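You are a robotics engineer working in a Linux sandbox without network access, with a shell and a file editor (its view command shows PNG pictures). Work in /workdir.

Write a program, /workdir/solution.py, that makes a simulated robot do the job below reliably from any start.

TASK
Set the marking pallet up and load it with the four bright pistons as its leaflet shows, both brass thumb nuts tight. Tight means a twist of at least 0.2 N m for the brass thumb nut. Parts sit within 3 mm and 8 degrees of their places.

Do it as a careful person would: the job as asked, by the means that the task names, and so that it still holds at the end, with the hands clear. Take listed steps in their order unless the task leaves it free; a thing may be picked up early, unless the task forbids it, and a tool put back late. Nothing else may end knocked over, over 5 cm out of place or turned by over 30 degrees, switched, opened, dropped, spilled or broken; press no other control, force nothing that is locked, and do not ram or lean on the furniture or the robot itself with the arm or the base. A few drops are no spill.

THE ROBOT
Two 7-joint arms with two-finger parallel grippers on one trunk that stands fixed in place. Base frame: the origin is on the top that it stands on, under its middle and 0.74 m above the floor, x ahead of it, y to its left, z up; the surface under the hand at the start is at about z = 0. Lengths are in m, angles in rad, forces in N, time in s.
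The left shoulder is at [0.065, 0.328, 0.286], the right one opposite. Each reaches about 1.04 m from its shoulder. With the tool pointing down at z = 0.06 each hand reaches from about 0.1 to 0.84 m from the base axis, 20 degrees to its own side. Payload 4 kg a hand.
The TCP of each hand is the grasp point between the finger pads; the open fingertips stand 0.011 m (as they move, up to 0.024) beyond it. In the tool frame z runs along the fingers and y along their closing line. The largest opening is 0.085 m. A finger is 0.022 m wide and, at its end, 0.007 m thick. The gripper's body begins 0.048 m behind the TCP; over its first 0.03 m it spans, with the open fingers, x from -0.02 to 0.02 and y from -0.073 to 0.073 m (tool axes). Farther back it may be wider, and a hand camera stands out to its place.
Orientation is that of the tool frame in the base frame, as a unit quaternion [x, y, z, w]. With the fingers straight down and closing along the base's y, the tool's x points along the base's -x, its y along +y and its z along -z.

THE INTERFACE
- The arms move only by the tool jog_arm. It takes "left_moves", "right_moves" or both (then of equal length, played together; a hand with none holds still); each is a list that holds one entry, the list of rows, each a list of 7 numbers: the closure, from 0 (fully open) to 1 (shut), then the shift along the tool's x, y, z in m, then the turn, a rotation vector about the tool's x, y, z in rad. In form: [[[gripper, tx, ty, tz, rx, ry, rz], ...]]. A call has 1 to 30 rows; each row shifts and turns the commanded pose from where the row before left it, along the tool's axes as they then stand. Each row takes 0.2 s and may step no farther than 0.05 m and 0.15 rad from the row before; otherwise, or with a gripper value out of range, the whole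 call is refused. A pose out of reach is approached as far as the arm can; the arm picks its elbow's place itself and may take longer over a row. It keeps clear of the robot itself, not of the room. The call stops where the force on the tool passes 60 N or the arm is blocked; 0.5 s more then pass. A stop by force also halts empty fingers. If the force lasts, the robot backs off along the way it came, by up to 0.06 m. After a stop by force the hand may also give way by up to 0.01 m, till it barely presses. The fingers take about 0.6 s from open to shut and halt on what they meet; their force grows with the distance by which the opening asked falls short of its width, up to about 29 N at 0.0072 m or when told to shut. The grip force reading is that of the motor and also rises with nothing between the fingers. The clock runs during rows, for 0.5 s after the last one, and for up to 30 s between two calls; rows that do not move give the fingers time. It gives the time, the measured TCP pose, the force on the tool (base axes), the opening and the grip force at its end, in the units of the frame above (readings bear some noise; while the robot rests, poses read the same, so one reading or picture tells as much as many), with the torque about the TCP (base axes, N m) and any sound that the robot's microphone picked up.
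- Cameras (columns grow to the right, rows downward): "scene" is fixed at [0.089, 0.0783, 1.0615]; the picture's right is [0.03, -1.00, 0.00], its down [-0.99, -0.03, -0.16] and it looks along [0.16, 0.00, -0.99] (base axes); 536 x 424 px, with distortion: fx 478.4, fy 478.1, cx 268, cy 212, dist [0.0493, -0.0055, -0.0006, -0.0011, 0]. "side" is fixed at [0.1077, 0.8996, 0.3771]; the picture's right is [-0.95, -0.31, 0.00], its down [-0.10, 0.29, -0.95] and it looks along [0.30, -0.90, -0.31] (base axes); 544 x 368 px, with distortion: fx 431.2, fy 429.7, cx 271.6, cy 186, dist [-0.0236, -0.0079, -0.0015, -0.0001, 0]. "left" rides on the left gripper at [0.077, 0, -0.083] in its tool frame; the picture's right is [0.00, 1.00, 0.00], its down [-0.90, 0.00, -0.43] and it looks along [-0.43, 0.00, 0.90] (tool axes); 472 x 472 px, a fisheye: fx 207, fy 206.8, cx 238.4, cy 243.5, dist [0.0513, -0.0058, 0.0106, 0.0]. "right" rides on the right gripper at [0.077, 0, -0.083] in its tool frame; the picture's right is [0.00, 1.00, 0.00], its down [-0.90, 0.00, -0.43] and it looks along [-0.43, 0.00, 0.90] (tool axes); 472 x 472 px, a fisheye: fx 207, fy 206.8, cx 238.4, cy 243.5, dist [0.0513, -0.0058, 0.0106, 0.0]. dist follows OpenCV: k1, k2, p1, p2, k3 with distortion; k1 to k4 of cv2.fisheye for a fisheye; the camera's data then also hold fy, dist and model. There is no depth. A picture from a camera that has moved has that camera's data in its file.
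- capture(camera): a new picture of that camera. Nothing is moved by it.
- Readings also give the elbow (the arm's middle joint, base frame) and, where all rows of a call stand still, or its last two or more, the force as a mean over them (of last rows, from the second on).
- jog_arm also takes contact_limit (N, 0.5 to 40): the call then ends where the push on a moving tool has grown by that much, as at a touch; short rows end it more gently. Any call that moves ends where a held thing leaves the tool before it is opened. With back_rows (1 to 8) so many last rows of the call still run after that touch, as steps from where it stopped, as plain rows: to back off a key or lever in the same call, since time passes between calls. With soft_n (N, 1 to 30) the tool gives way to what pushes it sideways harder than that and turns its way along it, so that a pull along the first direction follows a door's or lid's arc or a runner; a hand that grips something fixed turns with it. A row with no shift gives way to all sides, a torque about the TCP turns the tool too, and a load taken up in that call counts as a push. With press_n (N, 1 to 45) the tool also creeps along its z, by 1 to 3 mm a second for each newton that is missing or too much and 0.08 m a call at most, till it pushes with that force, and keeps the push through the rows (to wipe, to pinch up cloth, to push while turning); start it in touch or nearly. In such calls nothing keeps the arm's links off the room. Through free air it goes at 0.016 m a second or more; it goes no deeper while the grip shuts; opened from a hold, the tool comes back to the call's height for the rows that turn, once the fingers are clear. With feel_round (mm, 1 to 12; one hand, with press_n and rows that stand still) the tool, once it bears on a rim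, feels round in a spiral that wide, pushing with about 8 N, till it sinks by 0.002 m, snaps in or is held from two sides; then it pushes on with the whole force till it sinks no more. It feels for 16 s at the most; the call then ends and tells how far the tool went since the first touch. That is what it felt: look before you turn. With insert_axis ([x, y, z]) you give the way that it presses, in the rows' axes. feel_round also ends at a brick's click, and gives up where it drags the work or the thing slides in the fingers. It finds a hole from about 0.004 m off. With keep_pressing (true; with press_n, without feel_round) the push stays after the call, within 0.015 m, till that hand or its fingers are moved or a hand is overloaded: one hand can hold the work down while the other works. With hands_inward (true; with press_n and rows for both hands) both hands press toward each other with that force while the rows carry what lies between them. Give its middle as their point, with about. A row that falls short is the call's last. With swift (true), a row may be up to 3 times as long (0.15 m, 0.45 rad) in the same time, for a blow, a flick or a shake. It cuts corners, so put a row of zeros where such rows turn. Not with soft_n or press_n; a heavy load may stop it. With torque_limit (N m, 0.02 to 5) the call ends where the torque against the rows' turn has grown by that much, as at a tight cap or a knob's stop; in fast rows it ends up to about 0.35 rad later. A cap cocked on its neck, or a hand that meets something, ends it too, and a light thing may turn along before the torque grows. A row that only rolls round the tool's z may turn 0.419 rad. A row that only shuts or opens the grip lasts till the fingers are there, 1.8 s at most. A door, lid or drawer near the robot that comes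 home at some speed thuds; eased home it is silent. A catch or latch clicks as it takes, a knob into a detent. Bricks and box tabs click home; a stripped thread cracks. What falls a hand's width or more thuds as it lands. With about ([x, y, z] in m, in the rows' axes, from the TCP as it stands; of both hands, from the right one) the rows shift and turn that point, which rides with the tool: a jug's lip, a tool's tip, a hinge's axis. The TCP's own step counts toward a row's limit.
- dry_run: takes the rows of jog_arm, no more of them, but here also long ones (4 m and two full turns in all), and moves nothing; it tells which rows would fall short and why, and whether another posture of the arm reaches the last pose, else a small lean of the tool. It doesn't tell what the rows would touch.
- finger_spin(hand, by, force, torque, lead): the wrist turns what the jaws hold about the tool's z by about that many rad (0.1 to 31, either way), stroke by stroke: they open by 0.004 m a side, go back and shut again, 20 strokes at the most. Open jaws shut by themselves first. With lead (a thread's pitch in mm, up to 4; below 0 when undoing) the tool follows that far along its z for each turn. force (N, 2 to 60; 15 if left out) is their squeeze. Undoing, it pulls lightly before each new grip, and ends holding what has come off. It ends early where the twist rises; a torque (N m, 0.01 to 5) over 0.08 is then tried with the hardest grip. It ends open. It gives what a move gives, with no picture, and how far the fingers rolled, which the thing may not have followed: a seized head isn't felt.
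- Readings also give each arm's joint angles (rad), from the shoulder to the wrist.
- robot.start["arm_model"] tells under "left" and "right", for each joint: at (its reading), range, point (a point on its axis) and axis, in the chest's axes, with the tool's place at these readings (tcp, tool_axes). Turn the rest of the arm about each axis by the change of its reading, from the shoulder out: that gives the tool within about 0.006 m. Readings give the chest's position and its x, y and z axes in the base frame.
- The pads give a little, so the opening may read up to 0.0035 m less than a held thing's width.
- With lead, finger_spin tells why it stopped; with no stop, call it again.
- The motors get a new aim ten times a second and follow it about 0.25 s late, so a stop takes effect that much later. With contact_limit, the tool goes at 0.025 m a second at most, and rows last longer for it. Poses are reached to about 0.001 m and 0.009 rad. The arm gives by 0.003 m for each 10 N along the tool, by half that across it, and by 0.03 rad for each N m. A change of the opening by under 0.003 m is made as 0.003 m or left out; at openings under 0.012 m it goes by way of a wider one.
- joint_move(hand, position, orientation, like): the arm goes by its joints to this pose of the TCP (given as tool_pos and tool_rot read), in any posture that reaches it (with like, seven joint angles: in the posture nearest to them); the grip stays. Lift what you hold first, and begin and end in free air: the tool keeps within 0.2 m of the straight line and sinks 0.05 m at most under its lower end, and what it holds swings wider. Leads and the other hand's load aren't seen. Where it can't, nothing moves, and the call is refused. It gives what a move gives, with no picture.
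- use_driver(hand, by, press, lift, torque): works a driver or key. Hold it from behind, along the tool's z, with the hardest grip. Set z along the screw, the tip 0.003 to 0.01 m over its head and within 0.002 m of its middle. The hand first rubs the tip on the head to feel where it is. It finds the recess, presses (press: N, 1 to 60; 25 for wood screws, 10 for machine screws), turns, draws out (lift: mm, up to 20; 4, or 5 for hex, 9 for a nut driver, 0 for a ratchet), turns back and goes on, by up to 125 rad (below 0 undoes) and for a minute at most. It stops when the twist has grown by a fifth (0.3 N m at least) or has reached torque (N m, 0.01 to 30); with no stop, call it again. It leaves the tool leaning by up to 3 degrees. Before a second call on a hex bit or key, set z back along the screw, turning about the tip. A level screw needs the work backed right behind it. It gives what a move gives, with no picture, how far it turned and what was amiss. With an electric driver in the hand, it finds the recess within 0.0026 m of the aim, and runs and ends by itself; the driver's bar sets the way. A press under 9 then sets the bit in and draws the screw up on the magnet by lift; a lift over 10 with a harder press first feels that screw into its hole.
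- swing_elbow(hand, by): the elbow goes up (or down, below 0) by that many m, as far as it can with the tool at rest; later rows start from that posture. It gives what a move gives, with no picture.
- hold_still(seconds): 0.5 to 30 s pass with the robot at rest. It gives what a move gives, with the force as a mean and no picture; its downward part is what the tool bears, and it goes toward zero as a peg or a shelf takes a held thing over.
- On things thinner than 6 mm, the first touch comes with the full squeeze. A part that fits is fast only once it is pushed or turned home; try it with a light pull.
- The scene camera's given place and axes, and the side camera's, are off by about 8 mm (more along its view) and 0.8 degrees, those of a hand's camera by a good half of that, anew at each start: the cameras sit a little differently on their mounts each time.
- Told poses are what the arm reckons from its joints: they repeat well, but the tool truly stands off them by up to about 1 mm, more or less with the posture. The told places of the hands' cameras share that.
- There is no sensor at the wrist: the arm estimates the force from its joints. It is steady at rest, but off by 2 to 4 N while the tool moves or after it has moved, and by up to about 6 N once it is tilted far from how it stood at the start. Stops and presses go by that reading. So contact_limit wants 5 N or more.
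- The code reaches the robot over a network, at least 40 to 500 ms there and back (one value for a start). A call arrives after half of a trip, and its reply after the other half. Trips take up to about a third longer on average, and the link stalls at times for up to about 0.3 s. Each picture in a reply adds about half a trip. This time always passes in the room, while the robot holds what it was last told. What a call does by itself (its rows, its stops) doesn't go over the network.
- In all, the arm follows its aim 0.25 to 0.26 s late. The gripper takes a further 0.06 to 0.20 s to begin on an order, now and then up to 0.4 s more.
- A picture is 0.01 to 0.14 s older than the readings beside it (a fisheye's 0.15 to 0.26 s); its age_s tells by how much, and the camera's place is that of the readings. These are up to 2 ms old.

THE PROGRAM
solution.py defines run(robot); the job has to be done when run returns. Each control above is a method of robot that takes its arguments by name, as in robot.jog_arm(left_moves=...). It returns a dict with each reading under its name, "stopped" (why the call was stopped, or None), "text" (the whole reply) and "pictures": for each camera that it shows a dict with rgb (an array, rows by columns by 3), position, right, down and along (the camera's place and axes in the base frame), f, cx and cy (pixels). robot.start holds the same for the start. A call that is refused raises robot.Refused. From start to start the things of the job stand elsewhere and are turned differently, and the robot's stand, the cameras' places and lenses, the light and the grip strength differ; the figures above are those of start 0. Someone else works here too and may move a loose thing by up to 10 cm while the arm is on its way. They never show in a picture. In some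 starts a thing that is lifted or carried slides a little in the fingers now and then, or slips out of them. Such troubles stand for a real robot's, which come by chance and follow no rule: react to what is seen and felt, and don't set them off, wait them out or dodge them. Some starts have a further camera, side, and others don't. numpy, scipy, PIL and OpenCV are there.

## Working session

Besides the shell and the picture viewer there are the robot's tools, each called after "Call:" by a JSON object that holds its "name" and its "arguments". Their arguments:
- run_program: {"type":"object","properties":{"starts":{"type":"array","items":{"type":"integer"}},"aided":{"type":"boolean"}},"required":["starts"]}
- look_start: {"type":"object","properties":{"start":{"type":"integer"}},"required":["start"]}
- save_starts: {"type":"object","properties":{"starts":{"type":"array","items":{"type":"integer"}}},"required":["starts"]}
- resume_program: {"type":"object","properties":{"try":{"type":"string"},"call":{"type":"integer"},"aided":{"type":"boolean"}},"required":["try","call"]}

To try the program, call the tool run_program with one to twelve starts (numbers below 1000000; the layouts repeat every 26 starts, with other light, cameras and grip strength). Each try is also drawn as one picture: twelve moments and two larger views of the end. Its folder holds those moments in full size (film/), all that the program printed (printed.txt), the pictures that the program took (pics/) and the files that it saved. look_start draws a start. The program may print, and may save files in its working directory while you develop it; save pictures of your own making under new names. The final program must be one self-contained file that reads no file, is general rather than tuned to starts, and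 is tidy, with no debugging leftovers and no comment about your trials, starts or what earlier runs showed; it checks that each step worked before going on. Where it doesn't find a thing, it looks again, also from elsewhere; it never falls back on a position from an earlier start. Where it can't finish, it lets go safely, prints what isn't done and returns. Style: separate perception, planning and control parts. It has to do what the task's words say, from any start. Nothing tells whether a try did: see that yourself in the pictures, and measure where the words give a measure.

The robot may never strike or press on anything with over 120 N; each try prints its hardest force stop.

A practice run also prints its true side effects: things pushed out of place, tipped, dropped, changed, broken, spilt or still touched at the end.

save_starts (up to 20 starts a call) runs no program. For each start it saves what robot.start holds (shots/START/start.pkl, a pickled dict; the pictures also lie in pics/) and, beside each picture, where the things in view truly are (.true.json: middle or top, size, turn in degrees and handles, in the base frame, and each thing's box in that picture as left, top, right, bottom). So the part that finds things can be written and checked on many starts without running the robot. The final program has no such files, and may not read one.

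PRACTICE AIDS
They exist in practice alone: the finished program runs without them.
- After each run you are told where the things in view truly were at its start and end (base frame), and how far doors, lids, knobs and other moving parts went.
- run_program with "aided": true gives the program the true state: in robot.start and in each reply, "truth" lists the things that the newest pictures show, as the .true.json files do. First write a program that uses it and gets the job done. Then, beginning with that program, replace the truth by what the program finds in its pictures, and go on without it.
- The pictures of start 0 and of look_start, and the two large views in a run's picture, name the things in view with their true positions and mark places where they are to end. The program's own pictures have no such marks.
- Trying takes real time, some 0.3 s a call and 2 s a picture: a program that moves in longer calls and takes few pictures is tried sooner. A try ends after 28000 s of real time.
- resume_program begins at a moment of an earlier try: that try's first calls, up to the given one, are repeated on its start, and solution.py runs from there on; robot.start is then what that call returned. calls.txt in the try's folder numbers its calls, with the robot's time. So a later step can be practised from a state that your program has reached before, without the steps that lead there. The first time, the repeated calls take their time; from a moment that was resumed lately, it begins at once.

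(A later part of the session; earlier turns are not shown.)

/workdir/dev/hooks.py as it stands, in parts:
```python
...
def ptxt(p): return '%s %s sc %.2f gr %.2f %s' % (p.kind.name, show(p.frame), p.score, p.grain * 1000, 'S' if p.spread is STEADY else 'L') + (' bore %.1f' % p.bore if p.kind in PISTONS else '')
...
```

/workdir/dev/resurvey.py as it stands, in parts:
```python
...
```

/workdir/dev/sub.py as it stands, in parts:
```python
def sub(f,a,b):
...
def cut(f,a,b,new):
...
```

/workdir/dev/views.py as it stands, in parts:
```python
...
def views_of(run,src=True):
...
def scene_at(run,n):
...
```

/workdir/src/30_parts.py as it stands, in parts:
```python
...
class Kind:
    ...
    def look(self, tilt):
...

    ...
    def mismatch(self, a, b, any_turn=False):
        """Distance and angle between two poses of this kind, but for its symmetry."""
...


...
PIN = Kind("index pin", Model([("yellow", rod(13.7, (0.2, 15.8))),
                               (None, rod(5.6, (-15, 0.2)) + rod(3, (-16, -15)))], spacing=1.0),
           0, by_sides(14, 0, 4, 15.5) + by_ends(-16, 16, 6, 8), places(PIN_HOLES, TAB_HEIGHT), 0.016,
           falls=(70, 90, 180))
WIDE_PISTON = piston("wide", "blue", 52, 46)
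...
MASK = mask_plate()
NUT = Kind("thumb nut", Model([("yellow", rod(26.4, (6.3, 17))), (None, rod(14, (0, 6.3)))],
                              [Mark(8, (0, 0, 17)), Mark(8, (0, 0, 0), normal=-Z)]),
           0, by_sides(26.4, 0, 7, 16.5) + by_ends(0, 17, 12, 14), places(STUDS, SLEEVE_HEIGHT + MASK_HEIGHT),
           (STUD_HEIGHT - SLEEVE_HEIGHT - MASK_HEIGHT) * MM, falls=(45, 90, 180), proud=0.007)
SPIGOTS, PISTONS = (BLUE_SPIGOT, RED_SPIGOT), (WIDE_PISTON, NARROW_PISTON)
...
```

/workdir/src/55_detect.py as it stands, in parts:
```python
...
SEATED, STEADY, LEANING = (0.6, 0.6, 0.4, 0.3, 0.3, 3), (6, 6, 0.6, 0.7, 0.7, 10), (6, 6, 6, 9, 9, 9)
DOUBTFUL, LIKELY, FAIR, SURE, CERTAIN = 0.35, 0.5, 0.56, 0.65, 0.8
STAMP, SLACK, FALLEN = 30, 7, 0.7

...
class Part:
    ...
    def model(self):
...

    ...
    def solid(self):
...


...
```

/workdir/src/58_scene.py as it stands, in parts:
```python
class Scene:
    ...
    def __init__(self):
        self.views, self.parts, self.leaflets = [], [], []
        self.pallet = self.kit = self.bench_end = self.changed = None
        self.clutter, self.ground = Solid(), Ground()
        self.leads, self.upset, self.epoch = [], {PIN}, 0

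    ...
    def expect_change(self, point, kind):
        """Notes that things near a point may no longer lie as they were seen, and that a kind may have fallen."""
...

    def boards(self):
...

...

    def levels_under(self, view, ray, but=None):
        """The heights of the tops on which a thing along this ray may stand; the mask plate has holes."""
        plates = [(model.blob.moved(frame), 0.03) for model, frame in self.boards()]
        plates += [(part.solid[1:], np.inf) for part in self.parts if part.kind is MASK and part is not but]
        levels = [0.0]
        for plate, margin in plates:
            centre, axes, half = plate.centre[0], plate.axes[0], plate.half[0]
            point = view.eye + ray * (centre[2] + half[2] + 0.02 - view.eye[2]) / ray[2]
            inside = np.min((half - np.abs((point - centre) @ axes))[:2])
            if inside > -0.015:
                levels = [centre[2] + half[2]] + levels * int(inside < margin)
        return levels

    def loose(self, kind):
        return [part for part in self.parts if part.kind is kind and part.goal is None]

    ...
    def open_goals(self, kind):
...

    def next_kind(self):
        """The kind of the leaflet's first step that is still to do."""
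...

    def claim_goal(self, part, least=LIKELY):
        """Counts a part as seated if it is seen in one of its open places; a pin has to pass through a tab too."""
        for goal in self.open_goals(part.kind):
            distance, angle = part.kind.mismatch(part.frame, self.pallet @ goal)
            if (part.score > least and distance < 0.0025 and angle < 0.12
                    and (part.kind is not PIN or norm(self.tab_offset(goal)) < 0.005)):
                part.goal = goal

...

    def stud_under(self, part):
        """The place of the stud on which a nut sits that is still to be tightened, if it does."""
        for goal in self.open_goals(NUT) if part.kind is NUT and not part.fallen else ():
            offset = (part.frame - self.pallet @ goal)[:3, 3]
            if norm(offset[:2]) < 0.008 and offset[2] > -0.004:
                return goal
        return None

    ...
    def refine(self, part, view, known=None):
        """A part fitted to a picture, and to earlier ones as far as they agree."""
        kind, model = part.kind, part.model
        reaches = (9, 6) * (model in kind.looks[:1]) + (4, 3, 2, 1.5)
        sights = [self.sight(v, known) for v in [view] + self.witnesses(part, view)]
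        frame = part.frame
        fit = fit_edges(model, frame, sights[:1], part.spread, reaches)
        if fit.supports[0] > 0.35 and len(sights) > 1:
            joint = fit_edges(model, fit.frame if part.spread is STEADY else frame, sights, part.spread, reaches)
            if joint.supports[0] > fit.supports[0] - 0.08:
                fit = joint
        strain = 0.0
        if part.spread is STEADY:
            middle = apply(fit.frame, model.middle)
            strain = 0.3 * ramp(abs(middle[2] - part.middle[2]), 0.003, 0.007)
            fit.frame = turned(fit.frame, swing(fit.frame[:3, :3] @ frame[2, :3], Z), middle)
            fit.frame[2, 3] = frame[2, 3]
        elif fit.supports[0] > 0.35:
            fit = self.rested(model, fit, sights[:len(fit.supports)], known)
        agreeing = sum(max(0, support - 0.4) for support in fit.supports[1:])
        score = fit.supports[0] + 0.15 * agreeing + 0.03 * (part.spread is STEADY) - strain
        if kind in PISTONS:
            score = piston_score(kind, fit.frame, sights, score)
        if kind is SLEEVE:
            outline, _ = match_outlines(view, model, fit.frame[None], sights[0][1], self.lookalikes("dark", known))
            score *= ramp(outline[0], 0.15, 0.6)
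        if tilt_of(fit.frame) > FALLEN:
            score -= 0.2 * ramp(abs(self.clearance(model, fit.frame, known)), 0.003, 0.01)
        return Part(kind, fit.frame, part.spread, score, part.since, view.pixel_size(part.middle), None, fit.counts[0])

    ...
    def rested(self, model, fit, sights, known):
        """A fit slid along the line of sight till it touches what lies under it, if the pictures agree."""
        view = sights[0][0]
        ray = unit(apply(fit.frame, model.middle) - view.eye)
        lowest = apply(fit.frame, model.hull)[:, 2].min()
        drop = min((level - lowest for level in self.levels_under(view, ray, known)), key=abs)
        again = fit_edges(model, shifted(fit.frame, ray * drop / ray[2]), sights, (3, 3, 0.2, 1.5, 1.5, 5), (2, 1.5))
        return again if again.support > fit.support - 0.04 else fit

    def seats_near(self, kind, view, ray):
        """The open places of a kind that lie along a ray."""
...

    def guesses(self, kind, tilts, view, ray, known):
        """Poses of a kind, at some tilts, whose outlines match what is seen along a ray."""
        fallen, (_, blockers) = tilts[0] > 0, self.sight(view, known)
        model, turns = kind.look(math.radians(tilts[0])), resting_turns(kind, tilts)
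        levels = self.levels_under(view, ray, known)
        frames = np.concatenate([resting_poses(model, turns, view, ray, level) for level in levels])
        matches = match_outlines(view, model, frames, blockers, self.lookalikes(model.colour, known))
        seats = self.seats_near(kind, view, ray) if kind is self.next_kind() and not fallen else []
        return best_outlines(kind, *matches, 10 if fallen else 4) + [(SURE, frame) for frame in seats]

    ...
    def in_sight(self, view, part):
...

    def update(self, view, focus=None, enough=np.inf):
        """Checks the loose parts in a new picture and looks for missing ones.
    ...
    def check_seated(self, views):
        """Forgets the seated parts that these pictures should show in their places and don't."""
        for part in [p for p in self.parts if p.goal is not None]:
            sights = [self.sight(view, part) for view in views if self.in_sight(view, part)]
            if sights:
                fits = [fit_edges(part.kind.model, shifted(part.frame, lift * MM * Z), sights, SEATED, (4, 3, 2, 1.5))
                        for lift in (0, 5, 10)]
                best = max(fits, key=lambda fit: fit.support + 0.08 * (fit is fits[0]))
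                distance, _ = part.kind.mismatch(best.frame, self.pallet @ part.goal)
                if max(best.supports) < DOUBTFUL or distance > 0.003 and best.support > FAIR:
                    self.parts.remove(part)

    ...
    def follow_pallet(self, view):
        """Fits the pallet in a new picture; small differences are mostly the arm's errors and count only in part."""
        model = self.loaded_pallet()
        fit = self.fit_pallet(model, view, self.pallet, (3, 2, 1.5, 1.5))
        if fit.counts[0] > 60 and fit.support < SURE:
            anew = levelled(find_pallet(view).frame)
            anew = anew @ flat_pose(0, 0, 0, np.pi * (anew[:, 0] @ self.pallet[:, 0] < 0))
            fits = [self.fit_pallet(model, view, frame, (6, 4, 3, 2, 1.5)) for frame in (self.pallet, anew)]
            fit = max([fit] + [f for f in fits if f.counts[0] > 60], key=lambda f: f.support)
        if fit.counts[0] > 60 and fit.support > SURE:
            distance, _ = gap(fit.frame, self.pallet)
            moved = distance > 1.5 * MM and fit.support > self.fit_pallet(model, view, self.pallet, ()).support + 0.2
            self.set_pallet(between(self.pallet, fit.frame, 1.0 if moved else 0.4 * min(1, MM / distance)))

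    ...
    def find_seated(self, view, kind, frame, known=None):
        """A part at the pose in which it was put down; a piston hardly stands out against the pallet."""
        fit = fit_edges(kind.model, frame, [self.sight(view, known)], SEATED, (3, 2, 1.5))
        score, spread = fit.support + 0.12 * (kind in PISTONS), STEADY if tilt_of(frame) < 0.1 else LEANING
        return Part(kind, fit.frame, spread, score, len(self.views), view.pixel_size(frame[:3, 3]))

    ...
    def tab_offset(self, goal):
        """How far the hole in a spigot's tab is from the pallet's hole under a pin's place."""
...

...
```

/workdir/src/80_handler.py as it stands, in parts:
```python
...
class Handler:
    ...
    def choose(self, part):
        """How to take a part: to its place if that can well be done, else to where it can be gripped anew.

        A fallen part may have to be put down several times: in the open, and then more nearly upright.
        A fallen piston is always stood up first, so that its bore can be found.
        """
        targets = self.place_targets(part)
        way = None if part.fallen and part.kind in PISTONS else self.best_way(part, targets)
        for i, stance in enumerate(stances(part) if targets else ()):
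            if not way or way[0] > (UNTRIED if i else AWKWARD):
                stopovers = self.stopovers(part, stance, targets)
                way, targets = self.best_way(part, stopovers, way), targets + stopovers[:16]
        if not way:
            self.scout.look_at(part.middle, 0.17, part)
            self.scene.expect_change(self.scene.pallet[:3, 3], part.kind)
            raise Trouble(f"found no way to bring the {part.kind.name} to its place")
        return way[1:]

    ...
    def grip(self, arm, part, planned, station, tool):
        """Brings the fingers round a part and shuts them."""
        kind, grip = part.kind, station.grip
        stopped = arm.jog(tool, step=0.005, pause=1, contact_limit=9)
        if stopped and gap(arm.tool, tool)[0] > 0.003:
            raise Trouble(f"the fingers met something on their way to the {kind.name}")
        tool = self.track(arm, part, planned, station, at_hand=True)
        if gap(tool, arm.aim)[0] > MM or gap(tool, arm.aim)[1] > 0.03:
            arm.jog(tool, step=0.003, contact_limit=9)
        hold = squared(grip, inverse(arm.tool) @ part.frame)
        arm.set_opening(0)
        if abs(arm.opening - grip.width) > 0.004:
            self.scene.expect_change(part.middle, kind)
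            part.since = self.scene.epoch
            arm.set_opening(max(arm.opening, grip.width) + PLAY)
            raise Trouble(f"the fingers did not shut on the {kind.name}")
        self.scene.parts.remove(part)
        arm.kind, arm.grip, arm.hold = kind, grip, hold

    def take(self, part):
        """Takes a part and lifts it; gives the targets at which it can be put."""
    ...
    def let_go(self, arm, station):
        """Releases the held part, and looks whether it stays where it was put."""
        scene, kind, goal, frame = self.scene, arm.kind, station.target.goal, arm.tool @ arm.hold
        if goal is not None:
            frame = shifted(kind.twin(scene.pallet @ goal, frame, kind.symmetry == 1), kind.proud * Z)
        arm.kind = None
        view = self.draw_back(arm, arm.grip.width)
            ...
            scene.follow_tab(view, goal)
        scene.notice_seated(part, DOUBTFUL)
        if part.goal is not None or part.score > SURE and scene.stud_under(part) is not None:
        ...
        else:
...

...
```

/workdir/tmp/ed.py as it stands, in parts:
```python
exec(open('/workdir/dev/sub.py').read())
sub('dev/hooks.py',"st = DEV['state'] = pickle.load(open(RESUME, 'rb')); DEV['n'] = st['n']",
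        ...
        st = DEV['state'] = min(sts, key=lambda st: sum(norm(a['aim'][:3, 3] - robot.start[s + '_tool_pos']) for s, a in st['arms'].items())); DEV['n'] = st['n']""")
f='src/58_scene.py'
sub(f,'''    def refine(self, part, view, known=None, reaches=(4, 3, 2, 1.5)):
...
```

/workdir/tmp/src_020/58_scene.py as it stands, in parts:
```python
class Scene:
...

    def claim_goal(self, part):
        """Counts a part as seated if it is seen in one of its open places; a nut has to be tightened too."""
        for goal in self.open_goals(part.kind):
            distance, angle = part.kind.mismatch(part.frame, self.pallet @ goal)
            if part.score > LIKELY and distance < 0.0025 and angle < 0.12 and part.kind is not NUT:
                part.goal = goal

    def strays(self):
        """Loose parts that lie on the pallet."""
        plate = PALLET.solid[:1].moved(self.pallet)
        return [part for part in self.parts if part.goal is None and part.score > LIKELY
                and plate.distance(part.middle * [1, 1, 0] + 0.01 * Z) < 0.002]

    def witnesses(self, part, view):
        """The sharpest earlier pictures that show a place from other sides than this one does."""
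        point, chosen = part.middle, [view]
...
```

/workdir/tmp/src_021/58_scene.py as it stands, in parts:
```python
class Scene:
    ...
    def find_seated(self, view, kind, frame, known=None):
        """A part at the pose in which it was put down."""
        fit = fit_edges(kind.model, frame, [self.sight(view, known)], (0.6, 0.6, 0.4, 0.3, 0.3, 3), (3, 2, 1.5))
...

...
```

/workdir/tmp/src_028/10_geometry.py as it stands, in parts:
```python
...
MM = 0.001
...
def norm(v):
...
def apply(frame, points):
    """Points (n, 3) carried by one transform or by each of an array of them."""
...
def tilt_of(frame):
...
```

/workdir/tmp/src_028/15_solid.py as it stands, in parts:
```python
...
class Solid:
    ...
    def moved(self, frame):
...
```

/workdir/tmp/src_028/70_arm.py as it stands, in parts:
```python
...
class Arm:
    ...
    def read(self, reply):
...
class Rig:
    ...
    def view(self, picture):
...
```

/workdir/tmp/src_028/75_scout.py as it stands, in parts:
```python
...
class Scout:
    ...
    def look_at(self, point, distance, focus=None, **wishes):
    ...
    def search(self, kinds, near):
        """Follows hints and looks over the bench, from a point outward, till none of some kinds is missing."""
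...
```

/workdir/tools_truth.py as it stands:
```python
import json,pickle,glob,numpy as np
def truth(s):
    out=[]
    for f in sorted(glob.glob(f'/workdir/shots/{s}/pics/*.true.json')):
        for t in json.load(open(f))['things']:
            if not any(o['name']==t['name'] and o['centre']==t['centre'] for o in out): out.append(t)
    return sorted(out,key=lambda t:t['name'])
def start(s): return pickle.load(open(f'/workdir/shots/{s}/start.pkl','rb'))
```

```bash
cd /workdir && grep -n "levels_under\|DOUBTFUL\|notice_seated\|claim_goal" src/* && python3 - <<'E'
exec(open('dev/sub.py').read())
f='src/58_scene.py'
sub(f,'if fit.counts[0] > 60 and fit.support < SURE:','if fit.counts[0] > 60 and fit.support < FAIR:')
sub(f,'if fit.counts[0] > 60 and fit.support > SURE:','if fit.counts[0] > 60 and fit.support > FAIR:')
cut(f,'    def levels_under(','    def loose(','''    def levels_under(self, start, ray, but=None, doubt=0.015):
        """The heights of the tops on which a thing along a ray may stand; the mask plate has holes."""
        plates = [(model.blob.moved(frame), 2 * doubt) for model, frame in self.boards()]
        plates += [(part.solid[1:], np.inf) for part in self.parts if part.kind is MASK and part is not but]
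        levels = [0.0]
        for plate, margin in plates:
            centre, axes, half = plate.centre[0], plate.axes[0], plate.half[0]
            point = start + ray * (centre[2] + half[2] + 0.02 - start[2]) / ray[2]
            inside = np.min((half - np.abs((point - centre) @ axes))[:2])
            if inside > -doubt:
                levels = [centre[2] + half[2]] + levels * int(inside < margin)
        return levels

    def stands_firm(self, kind, frame, known):
        """Whether a level pose is at one of a kind's places, or else stands on or in the top under it."""
        if any(norm((self.pallet @ goal - frame)[:3, 3] * [1, 1, 0.5]) < 0.006 for goal in kind.goals):
            return True
        feet = frame[2, 3], apply(frame, kind.model.hull)[:, 2].min()
        levels = self.levels_under(apply(frame, kind.look(tilt_of(frame)).middle), -Z, known, 0.003)
        return np.abs(np.subtract.outer(feet, levels)).min() < 1.5 * MM

''')
sub(f,'for level in self.levels_under(view, ray, known)), key=abs)','for level in self.levels_under(view.eye, ray, known)), key=abs)')
sub(f,'levels = self.levels_under(view, ray, known)','levels = self.levels_under(view.eye, ray, known)')
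sub(f,'''            fit.frame[2, 3] = frame[2, 3]
''','''            fit.frame[2, 3] = frame[2, 3]
            strain += 0.3 * (not self.stands_firm(kind, fit.frame, known))
''')
cut(f,'    def claim_goal(','    def stud_under(','''    def claim_goal(self, part):
        """Counts a part as seated if it is seen in one of its open places; a pin has to pass through a tab too."""
        for goal in self.open_goals(part.kind):
            distance, angle = part.kind.mismatch(part.frame, self.pallet @ goal)
            if (part.score > LIKELY and distance < 0.0025 and angle < 0.12
                    and (part.kind is not PIN or norm(self.tab_offset(goal)) < 0.0025)):
                part.goal = goal
                self.begun.add(part.kind)

    def notice_seated(self, part):
        """Counts a part that shows in its place as seated; a nut counts only once it is felt to be tight."""
        if part.kind is not NUT:
            self.claim_goal(part)

''')
sub(f,'self.leads, self.upset, self.epoch = [], {PIN}, 0','self.leads, self.upset, self.begun, self.epoch = [], {PIN}, set(), 0')
sub(f,'''        seats = self.seats_near(kind, view, ray) if kind is self.next_kind() and not fallen else []
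''','''        seats = self.seats_near(kind, view, ray) if kind in (self.next_kind(), *self.begun) and not fallen else []
''')
sub(f,'if max(best.supports) < DOUBTFUL or distance','if max(best.supports) + FAINT * (part.kind in PISTONS) < LIKELY or distance')
sub(f,'''                if max(best.supports) + FAINT * (part.kind in PISTONS) < LIKELY or distance > 0.003 and best.support > FAIR:
''','''                if (max(best.supports) + FAINT * (part.kind in PISTONS) < LIKELY
                        or distance > 0.003 and best.support > FAIR):
''')
sub(f,'''where it was put down; a piston hardly stands out against the pallet."""''' if False else '''"""A part at the pose in which it was put down; a piston hardly stands out against the pallet."""''','''"""A part at the pose in which it was put down."""''')
sub(f,'fit.support + 0.12 * (kind in PISTONS)','fit.support + FAINT * (kind in PISTONS)')
sub('src/55_detect.py','DOUBTFUL, LIKELY, FAIR, SURE, CERTAIN = 0.35, 0.5, 0.56, 0.65, 0.8\n','LIKELY, FAIR, SURE, CERTAIN = 0.5, 0.56, 0.65, 0.8\nFAINT = 0.2    # allowed for a piston, which hardly stands out against the pallet\n')
h='src/80_handler.py'
sub(h,'scene.notice_seated(part, DOUBTFUL)','scene.notice_seated(part)')
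sub(h,'''            self.scout.look_at(part.middle, 0.17, part)
            self.scene.expect_change(self.scene.pallet[:3, 3], part.kind)
''','''            self.scene.parts.remove(part)
            self.scene.expect_change(self.scene.pallet[:3, 3], part.kind)
            self.scout.look_at(part.middle, 0.17)
''')
E
grep -n "DOUBTFUL" src/* dev/*.py | head; cat src/56_ground.py
```

```text
src/55_detect.py:6:DOUBTFUL, LIKELY, FAIR, SURE, CERTAIN = 0.35, 0.5, 0.56, 0.65, 0.8
src/58_scene.py:59:    def levels_under(self, view, ray, but=None):
src/58_scene.py:95:    def claim_goal(self, part, least=LIKELY):
src/58_scene.py:103:    def notice_seated(self, part, least=LIKELY):
src/58_scene.py:106:            self.claim_goal(part, least)
src/58_scene.py:185:        drop = min((level - lowest for level in self.levels_under(view, ray, known)), key=abs)
src/58_scene.py:199:        levels = self.levels_under(view, ray, known)
src/58_scene.py:291:                    self.notice_seated(part)
src/58_scene.py:309:            self.notice_seated(part)
src/58_scene.py:324:                if max(best.supports) < DOUBTFUL or distance > 0.003 and best.support > FAIR:
src/80_handler.py:236:        scene.notice_seated(part, DOUBTFUL)
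src/80_handler.py:308:            scene.claim_goal(seen)
class Ground:
    """Where the bench has been seen bare, where it still was when last seen, and where something unknown stands."""

    PITCH, LEVELS = 0.01, np.array([0.004, 0.025, 0.05, 0.08])

    def __init__(self):
        x, y = np.arange(-0.04, 0.75, self.PITCH), np.arange(-0.6, 1.15, self.PITCH)
        self.cells = np.stack(np.meshgrid(x, y, self.LEVELS, indexing="ij"), axis=-1)
        self.spots = self.cells[:, :, 0] * [1, 1, 0]
        self.bare = np.zeros(self.cells.shape[:3], bool)
        self.filled = np.zeros(self.cells.shape[:3], int)
        self.vacant, self.searched = np.zeros((2,) + self.cells.shape[:2], bool)

    def note(self, view, known):
        """Wood frees all that lies before it; anything else that isn't known may fill it."""
        explained = view.covered_by(known.grown(4 * MM))
        wood = cv2.blur(view.layer("wood"), (3, 3))
        pixels = view.project(self.cells)
        usable = (view.sample(view.unblocked(), pixels) > 0.99) & (view.pixel_size(self.cells) < 2.6 * MM)
        usable &= unit(view.eye - self.cells)[..., 2] > 0.35
        wooden = usable & (view.sample(wood, pixels) > 0.5)
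        strange = usable & (view.sample(np.maximum(wood, explained), pixels) < 0.2)
        self.bare |= wooden
        self.filled += strange
        self.vacant = (self.vacant | wooden[..., 0]) & ~strange[..., 0]
        inner = cv2.erode(view.unblocked(), np.ones((41, 41)), borderValue=0)
        near = usable[..., 1] & (view.pixel_size(self.spots) < 1.9 * MM) & (view.sample(inner, pixels[..., 1, :]) > 0.99)
        near[near] = known.entry(view.eye, self.cells[..., 1, :][near]) > 0.9
        self.searched |= near

    def clutter(self, bench_end, known):
        """Upright blocks round the things that were seen but are none of the known ones."""
        solid = (self.filled > 0) & ~self.bare
        foot = solid[..., 0] & (self.spots[..., 1] < bench_end - 0.03) & (self.spots[..., 0] > 0.02)
        foot[foot] = known.distance(self.cells[..., 0, :][foot]) > 0.02
        foot = ndimage.binary_opening(foot, np.ones((2, 2)))
        heights = np.append(0, self.LEVELS + 0.02)[np.cumprod(solid, axis=-1).sum(axis=-1)] * foot
        blocks = []
        for i, j in np.unique(np.argwhere(foot) // 4, axis=0) * 4:
            tile = np.s_[i:i + 4, j:j + 4]
            points = self.spots[tile][foot[tile]]
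            low, high = points.min(axis=0) - self.PITCH / 2, points.max(axis=0) + self.PITCH / 2
            high[2] = np.percentile(heights[tile][foot[tile]], 75)
            blocks.append(piece((low + high) / 2, (high - low) / 2))
        return joined(blocks)

    def bare_spots(self):
        """The spots amid bare bench, and which of them still were so when last seen."""
        bare, vacant = (ndimage.binary_erosion(cells, iterations=3) for cells in (self.bare[..., 0], self.vacant))
        return self.spots[bare], vacant[bare]

    def next_search(self, wanted, near):
        """The middle of the best patch that is wanted and not yet searched; it then counts as searched."""
        unseen = ndimage.gaussian_filter((wanted & ~self.searched).astype(float), 0.06 / self.PITCH)
        if unseen.max() < 0.05:
            return None
        worth = unseen * np.exp(-norm(self.spots - near) / 0.15) * (unseen >= 0.05)
        spot = self.spots[np.unravel_index(np.argmax(worth), worth.shape)]
        self.searched |= norm(self.spots - spot) < 0.08
        return spot
```

```bash
cd /workdir && export OMP_NUM_THREADS=1 OPENBLAS_NUM_THREADS=1 && cat dev/why.py; (python3 dev/resurvey.py 030_start64 030_start66 030_start62 029_start53 023_start25 > tmp/r1 2>&1 &  python3 dev/resurvey.py 030_start67 030_start63 022_start19 022_start4 029_start55 > tmp/r2 2>&1; wait); cat > dev/rs.py <<'E'
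import re,sys
for f in ('tmp/r1','tmp/r2'):
  for l in open(f):
    m=re.search(r'sc ([\d.]+).*?err \[(.*?)\].*tilt (\S+)',l)
    if 'views' in l: print(l.strip()[:170])
    elif m:
        e=[abs(float(x)) for x in m.group(2).split()]
        if max(e[:2])>2.6 or e[2]>1.5 or float(m.group(1))<.72 or abs(float(m.group(3)))>8: print(l.rstrip()[:140])
    elif not re.search(r'(key|thumb nut) .*sc (0\.[89]|1\.)',l): print(l.rstrip()[:140])
E
python3 dev/rs.py
```

```text
"""state_fake(run, n) -> sc, scout, h from a saved state, for offline planning"""
import sys; ARGV=sys.argv[1:]; sys.argv=sys.argv[:1]
exec(open('/workdir/dev/cover.py').read())
def state_fake(name,n):
    f=[f for f in sorted(glob.glob('/workdir/runs/%s/state_*.pkl'%name),key=lambda f:int(f.split('_')[-1][:-4])) if int(f.split('_')[-1][:-4])<=n][-1]; st=pickle.load(open(f,'rb')); sc=Scene()
    vars(sc).update(st['scene']); sc.clutter=Solid(**st['clutter']); vars(sc.ground).update(st['ground']); sc.ground.filled=sc.ground.filled.astype(int)
    for k,F,steady,score,grain,g,*_ in st['parts']: sc.parts.append(Part(STEPS[k],F,STEADY if steady else LEANING,score,0,grain,STEPS[k].goals[g[0]] if g else None))
    scout=Scout.__new__(Scout); R=R0(0); R.start={**R.start,**st['start']}; scout.rig=Rig(R); scout.scene=sc; scout.look_at=lambda *a,**k:None
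    for a in scout.rig.arms:
        vars(a).update(st['arms'][a.side]); a.posture=a.rest
        if a.side==st['arm']: scout.arm=a
    return sc,scout,Handler(scout)
def explain(sc,scout,h,p):
    G=reachable_grasps(p); k=p.kind; out={}
    for arm in scout.rig.arms:
      pl=scout.planner(arm,p)
      for gs in G:
        for g in gs:
            spins,skews,_=approaches(p,g.grip); tools=p.frame@skews@spins@g.tool; ok=tilt_of(tools)>LEVELLEST
            room=pl.space.hand_room(tools,hand_balls(g.grip.width+PLAY,0))
            c,_=pl.stations(g.grip.width,tools,tools@pose(-HOVER*Z),shifted(tools,.03*Z))
            key=(arm.side[0],k.grips.index(g.grip)); old=out.get(key,(-1,np.inf)); out[key]=(max(old[0],room[ok].max(initial=-1)),min(old[1],c.min()))
    print('  ',' '.join('%s%d:room %.1f cost %.1f |'%(*k,v[0]*1e3,v[1]) for k,v in out.items()))
    print('   spots',[(s*1e3).round()[:2] for s in spare_spots(sc,p,[a.chain for a in scout.rig.arms],scout.rig.stand)],'targets',len(h.place_targets(p)))
030_start64 8 views 14 s kit (312.8 548.3 20.0) yaw 90.0 tilt 0.0 missing [] leads []
   red spigot     (136.9 274.0 10.0) yaw -1.9 tilt 0.0 sc 0.94 gr 0.86 S err [-0.6  0.8  2.5] yaw 0.1 tilt -12.0
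030_start66 9 views 20 s kit (362.8 797.8 20.0) yaw 90.0 tilt 0.0 missing [] leads []
030_start62 7 views 16 s kit (362.2 598.6 20.0) yaw 90.2 tilt 0.0 missing [] leads [('yellow', array([0.612, 0.606, 0.02 ]))]
029_start53 10 views 24 s kit (377.4 484.7 20.0) yaw 89.4 tilt 0.0 missing [] leads []
023_start25 9 views 17 s kit (314.1 648.6 20.0) yaw 90.1 tilt 0.0 missing [] leads []
   thumb nut      (435.7 664.8 20.0) yaw -0.2 tilt 0.0 sc 0.73 gr 0.87 S
030_start67 11 views 30 s kit (362.3 598.1 20.0) yaw 90.1 tilt 0.0 missing [] leads []
030_start63 8 views 25 s kit (361.8 497.5 20.0) yaw 89.9 tilt 0.0 missing [] leads []
   blue spigot    (101.7 501.4 10.0) yaw -131.4 tilt 0.9 sc 0.84 gr 1.95 L err [-0.5  3.5 -0.2] yaw -15.4 tilt 0.9
022_start19 9 views 25 s kit (363.2 599.0 20.0) yaw 90.0 tilt 0.0 missing [] leads [('blue', array([0.127, 0.646, 0.02 ]))]
022_start4 16 views 35 s kit (364.2 498.7 20.0) yaw 90.1 tilt 0.0 missing [] leads []
029_start55 7 views 16 s kit (312.1 850.3 20.0) yaw 87.5 tilt 0.0 missing [] leads []
```

```bash
cd /workdir && export OMP_NUM_THREADS=1 OPENBLAS_NUM_THREADS=1 && sed -n 1,200p dev/why.py | tail -22 | head -30; cat > tmp/b.py <<'E'
exec(open('/workdir/dev/views.py').read())
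run_='030_start64'
with contextlib.redirect_stdout(io.StringIO()): V=views_of(run_)
sc=scene_at(run_,189)
sc=scene_at(run_,220)
bad=[p for p in sc.parts if p.kind is PIN and abs(p.frame[1,3]-.348)<.005 and p.frame[0,3]<.3][0]
sc.views=[];bad.goal=None; bad.score=.42
for n in (213,217,220):
    with contextlib.redirect_stdout(io.StringIO()): sc.update(V[n],bad if n==213 else None)
    print(n,[ptxt(p) for p in sc.loose(PIN)])
sc=scene_at(run_,430); sc.parts=[p for p in sc.parts if p.goal is not None or p.kind is not PIN]
for n in [n for n in V if 385<n<470][:12]:
    with contextlib.redirect_stdout(io.StringIO()): sc.update(V[n],(sc.loose(PIN) or [None])[0] if sc.loose(PIN) and sc.in_sight(V[n],sc.loose(PIN)[0]) else None)
    print(n,[ptxt(p) for p in sc.loose(PIN)])
E
python3 tmp/b.py
```

```text
exec(open('/workdir/dev/cover.py').read())
def state_fake(name,n):
    f=[f for f in sorted(glob.glob('/workdir/runs/%s/state_*.pkl'%name),key=lambda f:int(f.split('_')[-1][:-4])) if int(f.split('_')[-1][:-4])<=n][-1]; st=pickle.load(open(f,'rb')); sc=Scene()
    vars(sc).update(st['scene']); sc.clutter=Solid(**st['clutter']); vars(sc.ground).update(st['ground']); sc.ground.filled=sc.ground.filled.astype(int)
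    for k,F,steady,score,grain,g,*_ in st['parts']: sc.parts.append(Part(STEPS[k],F,STEADY if steady else LEANING,score,0,grain,STEPS[k].goals[g[0]] if g else None))
    scout=Scout.__new__(Scout); R=R0(0); R.start={**R.start,**st['start']}; scout.rig=Rig(R); scout.scene=sc; scout.look_at=lambda *a,**k:None
    for a in scout.rig.arms:
        vars(a).update(st['arms'][a.side]); a.posture=a.rest
        if a.side==st['arm']: scout.arm=a
    return sc,scout,Handler(scout)
def explain(sc,scout,h,p):
    G=reachable_grasps(p); k=p.kind; out={}
    for arm in scout.rig.arms:
      pl=scout.planner(arm,p)
      for gs in G:
        for g in gs:
            spins,skews,_=approaches(p,g.grip); tools=p.frame@skews@spins@g.tool; ok=tilt_of(tools)>LEVELLEST
            room=pl.space.hand_room(tools,hand_balls(g.grip.width+PLAY,0))
            c,_=pl.stations(g.grip.width,tools,tools@pose(-HOVER*Z),shifted(tools,.03*Z))
            key=(arm.side[0],k.grips.index(g.grip)); old=out.get(key,(-1,np.inf)); out[key]=(max(old[0],room[ok].max(initial=-1)),min(old[1],c.min()))
    print('  ',' '.join('%s%d:room %.1f cost %.1f |'%(*k,v[0]*1e3,v[1]) for k,v in out.items()))
    print('   spots',[(s*1e3).round()[:2] for s in spare_spots(sc,p,[a.chain for a in scout.rig.arms],scout.rig.stand)],'targets',len(h.place_targets(p)))
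213 ['index pin (213.1 349.4 18.0) yaw -0.0 tilt 0.0 sc 0.72 gr 0.89 S']
217 ['index pin (213.1 349.4 18.0) yaw -0.0 tilt 0.0 sc 0.72 gr 0.89 S']
220 ['index pin (213.1 349.4 18.0) yaw -0.0 tilt 0.0 sc 0.72 gr 0.89 S']
388 []
392 []
395 ['index pin (194.4 348.5 6.8) yaw 37.3 tilt 90.0 sc 0.56 gr 1.35 S']
398 []
401 ['index pin (201.4 352.1 7.8) yaw -23.1 tilt 70.0 sc 0.65 gr 1.62 S']
404 ['index pin (215.1 336.0 25.8) yaw -173.6 tilt 70.0 sc 0.72 gr 1.75 S']
407 ['index pin (210.3 361.2 25.8) yaw 9.5 tilt 70.0 sc 0.81 gr 1.65 S']
411 []
415 ['index pin (213.2 347.0 34.0) yaw 5.3 tilt 0.0 sc 0.53 gr 1.37 S']
419 ['index pin (213.2 347.0 34.0) yaw 5.3 tilt 0.0 sc 0.53 gr 1.37 S']
423 ['index pin (210.4 357.8 24.8) yaw 161.7 tilt 90.0 sc 0.78 gr 2.17 S']
426 []
```

```bash
cd /workdir && export OMP_NUM_THREADS=1 OPENBLAS_NUM_THREADS=1 && cat > tmp/b.py <<'E'
exec(open('/workdir/dev/views.py').read())
run_='030_start64'
with contextlib.redirect_stdout(io.StringIO()): V=views_of(run_)
for falls in ((70,90,180),(45,70,90,180)):
  PIN.falls=falls
  sc=scene_at(run_,220)
  bad=[p for p in sc.parts if p.kind is PIN and abs(p.frame[1,3]-.348)<.005 and p.frame[0,3]<.3][0]
  sc.views=[];bad.goal=None; bad.score=.42
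  for n in (213,217,220):
    with contextlib.redirect_stdout(io.StringIO()): sc.update(V[n],(sc.loose(PIN) or [None])[0])
    print(n,[ptxt(p) for p in sc.loose(PIN)])
  sc=scene_at(run_,430); sc.parts=[p for p in sc.parts if p.goal is not None or p.kind is not PIN]
  for n in [n for n in V if 430<n<470][:8]:
    with contextlib.redirect_stdout(io.StringIO()): sc.update(V[n],(sc.loose(PIN) or [None])[0] if sc.loose(PIN) and sc.in_sight(V[n],sc.loose(PIN)[0]) else None)
    print(n,[ptxt(p) for p in sc.loose(PIN)])
E
python3 tmp/b.py
```

```text
213 ['index pin (213.1 349.4 18.0) yaw -0.0 tilt 0.0 sc 0.72 gr 0.89 S']
217 ['index pin (212.5 348.5 30.3) yaw 96.9 tilt 41.6 sc 0.82 gr 1.28 L']
220 ['index pin (212.4 349.1 28.8) yaw 96.5 tilt 38.5 sc 0.99 gr 1.17 L']
432 ['index pin (213.5 361.3 25.8) yaw -3.8 tilt 70.0 sc 0.79 gr 1.33 S']
435 ['index pin (196.7 351.0 6.8) yaw 21.9 tilt 90.0 sc 0.58 gr 1.34 S']
438 ['index pin (196.7 351.0 6.8) yaw 21.9 tilt 90.0 sc 0.58 gr 1.34 S']
441 []
444 []
447 []
450 ['index pin (203.2 335.5 6.9) yaw -167.0 tilt 90.0 sc 0.74 gr 1.34 S']
453 []
213 ['index pin (212.2 349.8 30.6) yaw 82.4 tilt 45.0 sc 0.91 gr 0.83 S']
217 ['index pin (212.0 348.4 30.6) yaw 89.7 tilt 45.0 sc 0.96 gr 1.23 S']
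220 ['index pin (211.7 348.7 30.6) yaw 91.4 tilt 45.0 sc 1.01 gr 1.17 S']
432 ['index pin (213.5 361.3 25.8) yaw -4.1 tilt 70.0 sc 0.82 gr 1.32 S']
435 ['index pin (214.6 346.6 31.9) yaw 146.1 tilt 34.9 sc 0.83 gr 1.28 L']
438 ['index pin (211.1 349.5 27.9) yaw 138.7 tilt 33.4 sc 0.96 gr 1.02 L']
441 ['index pin (210.9 349.4 27.9) yaw 138.3 tilt 34.1 sc 1.00 gr 0.80 L']
444 ['index pin (210.9 349.4 28.1) yaw 138.3 tilt 34.3 sc 1.01 gr 0.80 L']
447 ['index pin (211.1 349.6 28.5) yaw 137.7 tilt 33.1 sc 1.04 gr 1.28 L']
450 ['index pin (210.9 349.4 28.2) yaw 138.2 tilt 34.1 sc 1.02 gr 1.18 L']
453 ['index pin (210.7 349.4 27.7) yaw 137.9 tilt 33.8 sc 0.98 gr 0.80 L']
```

```bash
cd /workdir && export OMP_NUM_THREADS=1 OPENBLAS_NUM_THREADS=1 && python3 - <<'E'
exec(open('dev/sub.py').read())
sub('src/30_parts.py','falls=(70, 90, 180))','falls=(45, 70, 90, 180))')
E
(python3 dev/resurvey.py 030_start64 030_start66 030_start62 029_start53 023_start25 029_start52 029_start60 023_start9 > tmp/r1 2>&1 &  python3 dev/resurvey.py 030_start67 030_start63 022_start19 022_start4 029_start55 029_start59 023_start2 022_start6 > tmp/r2 2>&1; wait); python3 dev/rs.py; grep -h "index pin" tmp/r1 tmp/r2 | grep -v "tilt 0.0 sc" | cut -c1-130
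```

```text
030_start64 8 views 15 s kit (312.8 548.3 20.0) yaw 90.0 tilt 0.0 missing [] leads []
   red spigot     (136.9 274.0 10.0) yaw -1.9 tilt 0.0 sc 0.94 gr 0.86 S err [-0.6  0.8  2.5] yaw 0.1 tilt -12.0
030_start66 9 views 21 s kit (362.8 797.8 20.0) yaw 90.0 tilt 0.0 missing [] leads []
030_start62 7 views 15 s kit (362.2 598.6 20.0) yaw 90.2 tilt 0.0 missing [] leads []
   index pin      (615.6 717.1 14.1) yaw -34.3 tilt 34.2 sc 0.90 gr 1.55 L err [ 0.6  2.1 -1.9] yaw 0.0 tilt 34.2
029_start53 10 views 21 s kit (377.4 484.7 20.0) yaw 89.4 tilt 0.0 missing [] leads []
023_start25 9 views 16 s kit (314.1 648.6 20.0) yaw 90.1 tilt 0.0 missing [] leads []
   thumb nut      (435.7 664.8 20.0) yaw -0.2 tilt 0.0 sc 0.73 gr 0.87 S
029_start52 14 views 32 s kit (346.8 302.9 20.0) yaw 89.2 tilt 0.0 missing [] leads []
   red spigot     (487.4 127.1 10.0) yaw -173.4 tilt 0.0 sc 0.96 gr 1.19 S err [0.8 0.2 2.5] yaw 0.6 tilt -12.0
029_start60 9 views 16 s kit (362.9 596.7 20.0) yaw 89.9 tilt 0.0 missing [] leads []
023_start9 8 views 17 s kit (362.8 799.7 20.0) yaw 90.2 tilt 0.0 missing [] leads []
   index pin      (622.3 921.3 13.9) yaw -47.0 tilt 35.2 sc 0.82 gr 1.60 L err [ 3.3  2.4 -2.2] yaw 0.0 tilt 35.2
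   red spigot     (173.1 722.1 10.0) yaw -134.4 tilt 0.0 sc 0.97 gr 0.86 S err [1.  1.  2.4] yaw 0.6 tilt -12.0
030_start67 11 views 32 s kit (362.3 598.1 20.0) yaw 90.1 tilt 0.0 missing [] leads []
030_start63 8 views 24 s kit (361.8 497.5 20.0) yaw 89.9 tilt 0.0 missing [] leads []
   blue spigot    (101.7 501.4 10.0) yaw -131.4 tilt 0.9 sc 0.84 gr 1.95 L err [-0.5  3.5 -0.2] yaw -15.4 tilt 0.9
022_start19 9 views 23 s kit (363.2 599.0 20.0) yaw 90.0 tilt 0.0 missing [] leads [('blue', array([0.127, 0.646, 0.02 ]))]
022_start4 16 views 34 s kit (364.2 498.7 20.0) yaw 90.1 tilt 0.0 missing [] leads []
029_start55 7 views 15 s kit (312.1 850.3 20.0) yaw 87.5 tilt 0.0 missing [] leads []
029_start59 8 views 13 s kit (312.5 297.7 20.0) yaw 90.0 tilt 0.0 missing [] leads []
023_start2 12 views 27 s kit (313.9 748.0 20.0) yaw 90.0 tilt 0.0 missing [] leads []
   index pin      (10.9 714.2 15.5) yaw 90.8 tilt 20.1 sc 0.88 gr 0.74 L err [-5.1 -0.8 -0.6] yaw 0.0 tilt 20.1
022_start6 9 views 18 s kit (262.4 698.0 20.0) yaw 90.2 tilt 0.0 missing [] leads []
   index pin      (615.6 717.1 14.1) yaw -34.3 tilt 34.2 sc 0.90 gr 1.55 L err [ 0.6  2.1 -1.9] yaw 0.0 tilt 34.2
   index pin      (305.3 765.4 7.4) yaw 175.9 tilt 90.4 sc 0.94 gr 0.82 L err [-0.7 -0.7  0.4] yaw 0.0 tilt 0.4
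   index pin      (622.3 921.3 13.9) yaw -47.0 tilt 35.2 sc 0.82 gr 1.60 L err [ 3.3  2.4 -2.2] yaw 0.0 tilt 35.2
   index pin      (198.7 586.8 6.7) yaw -87.5 tilt 85.6 sc 0.90 gr 0.92 L err [ 0.8 -0.2 -0.3] yaw 0.0 tilt -4.4
   index pin      (524.5 468.3 7.8) yaw 88.1 tilt 70.0 sc 0.86 gr 0.82 S err [ 0.4  0.3 -0.3] yaw 0.0 tilt 0.0
   index pin      (10.9 714.2 15.5) yaw 90.8 tilt 20.1 sc 0.88 gr 0.74 L err [-5.1 -0.8 -0.6] yaw 0.0 tilt 20.1
```

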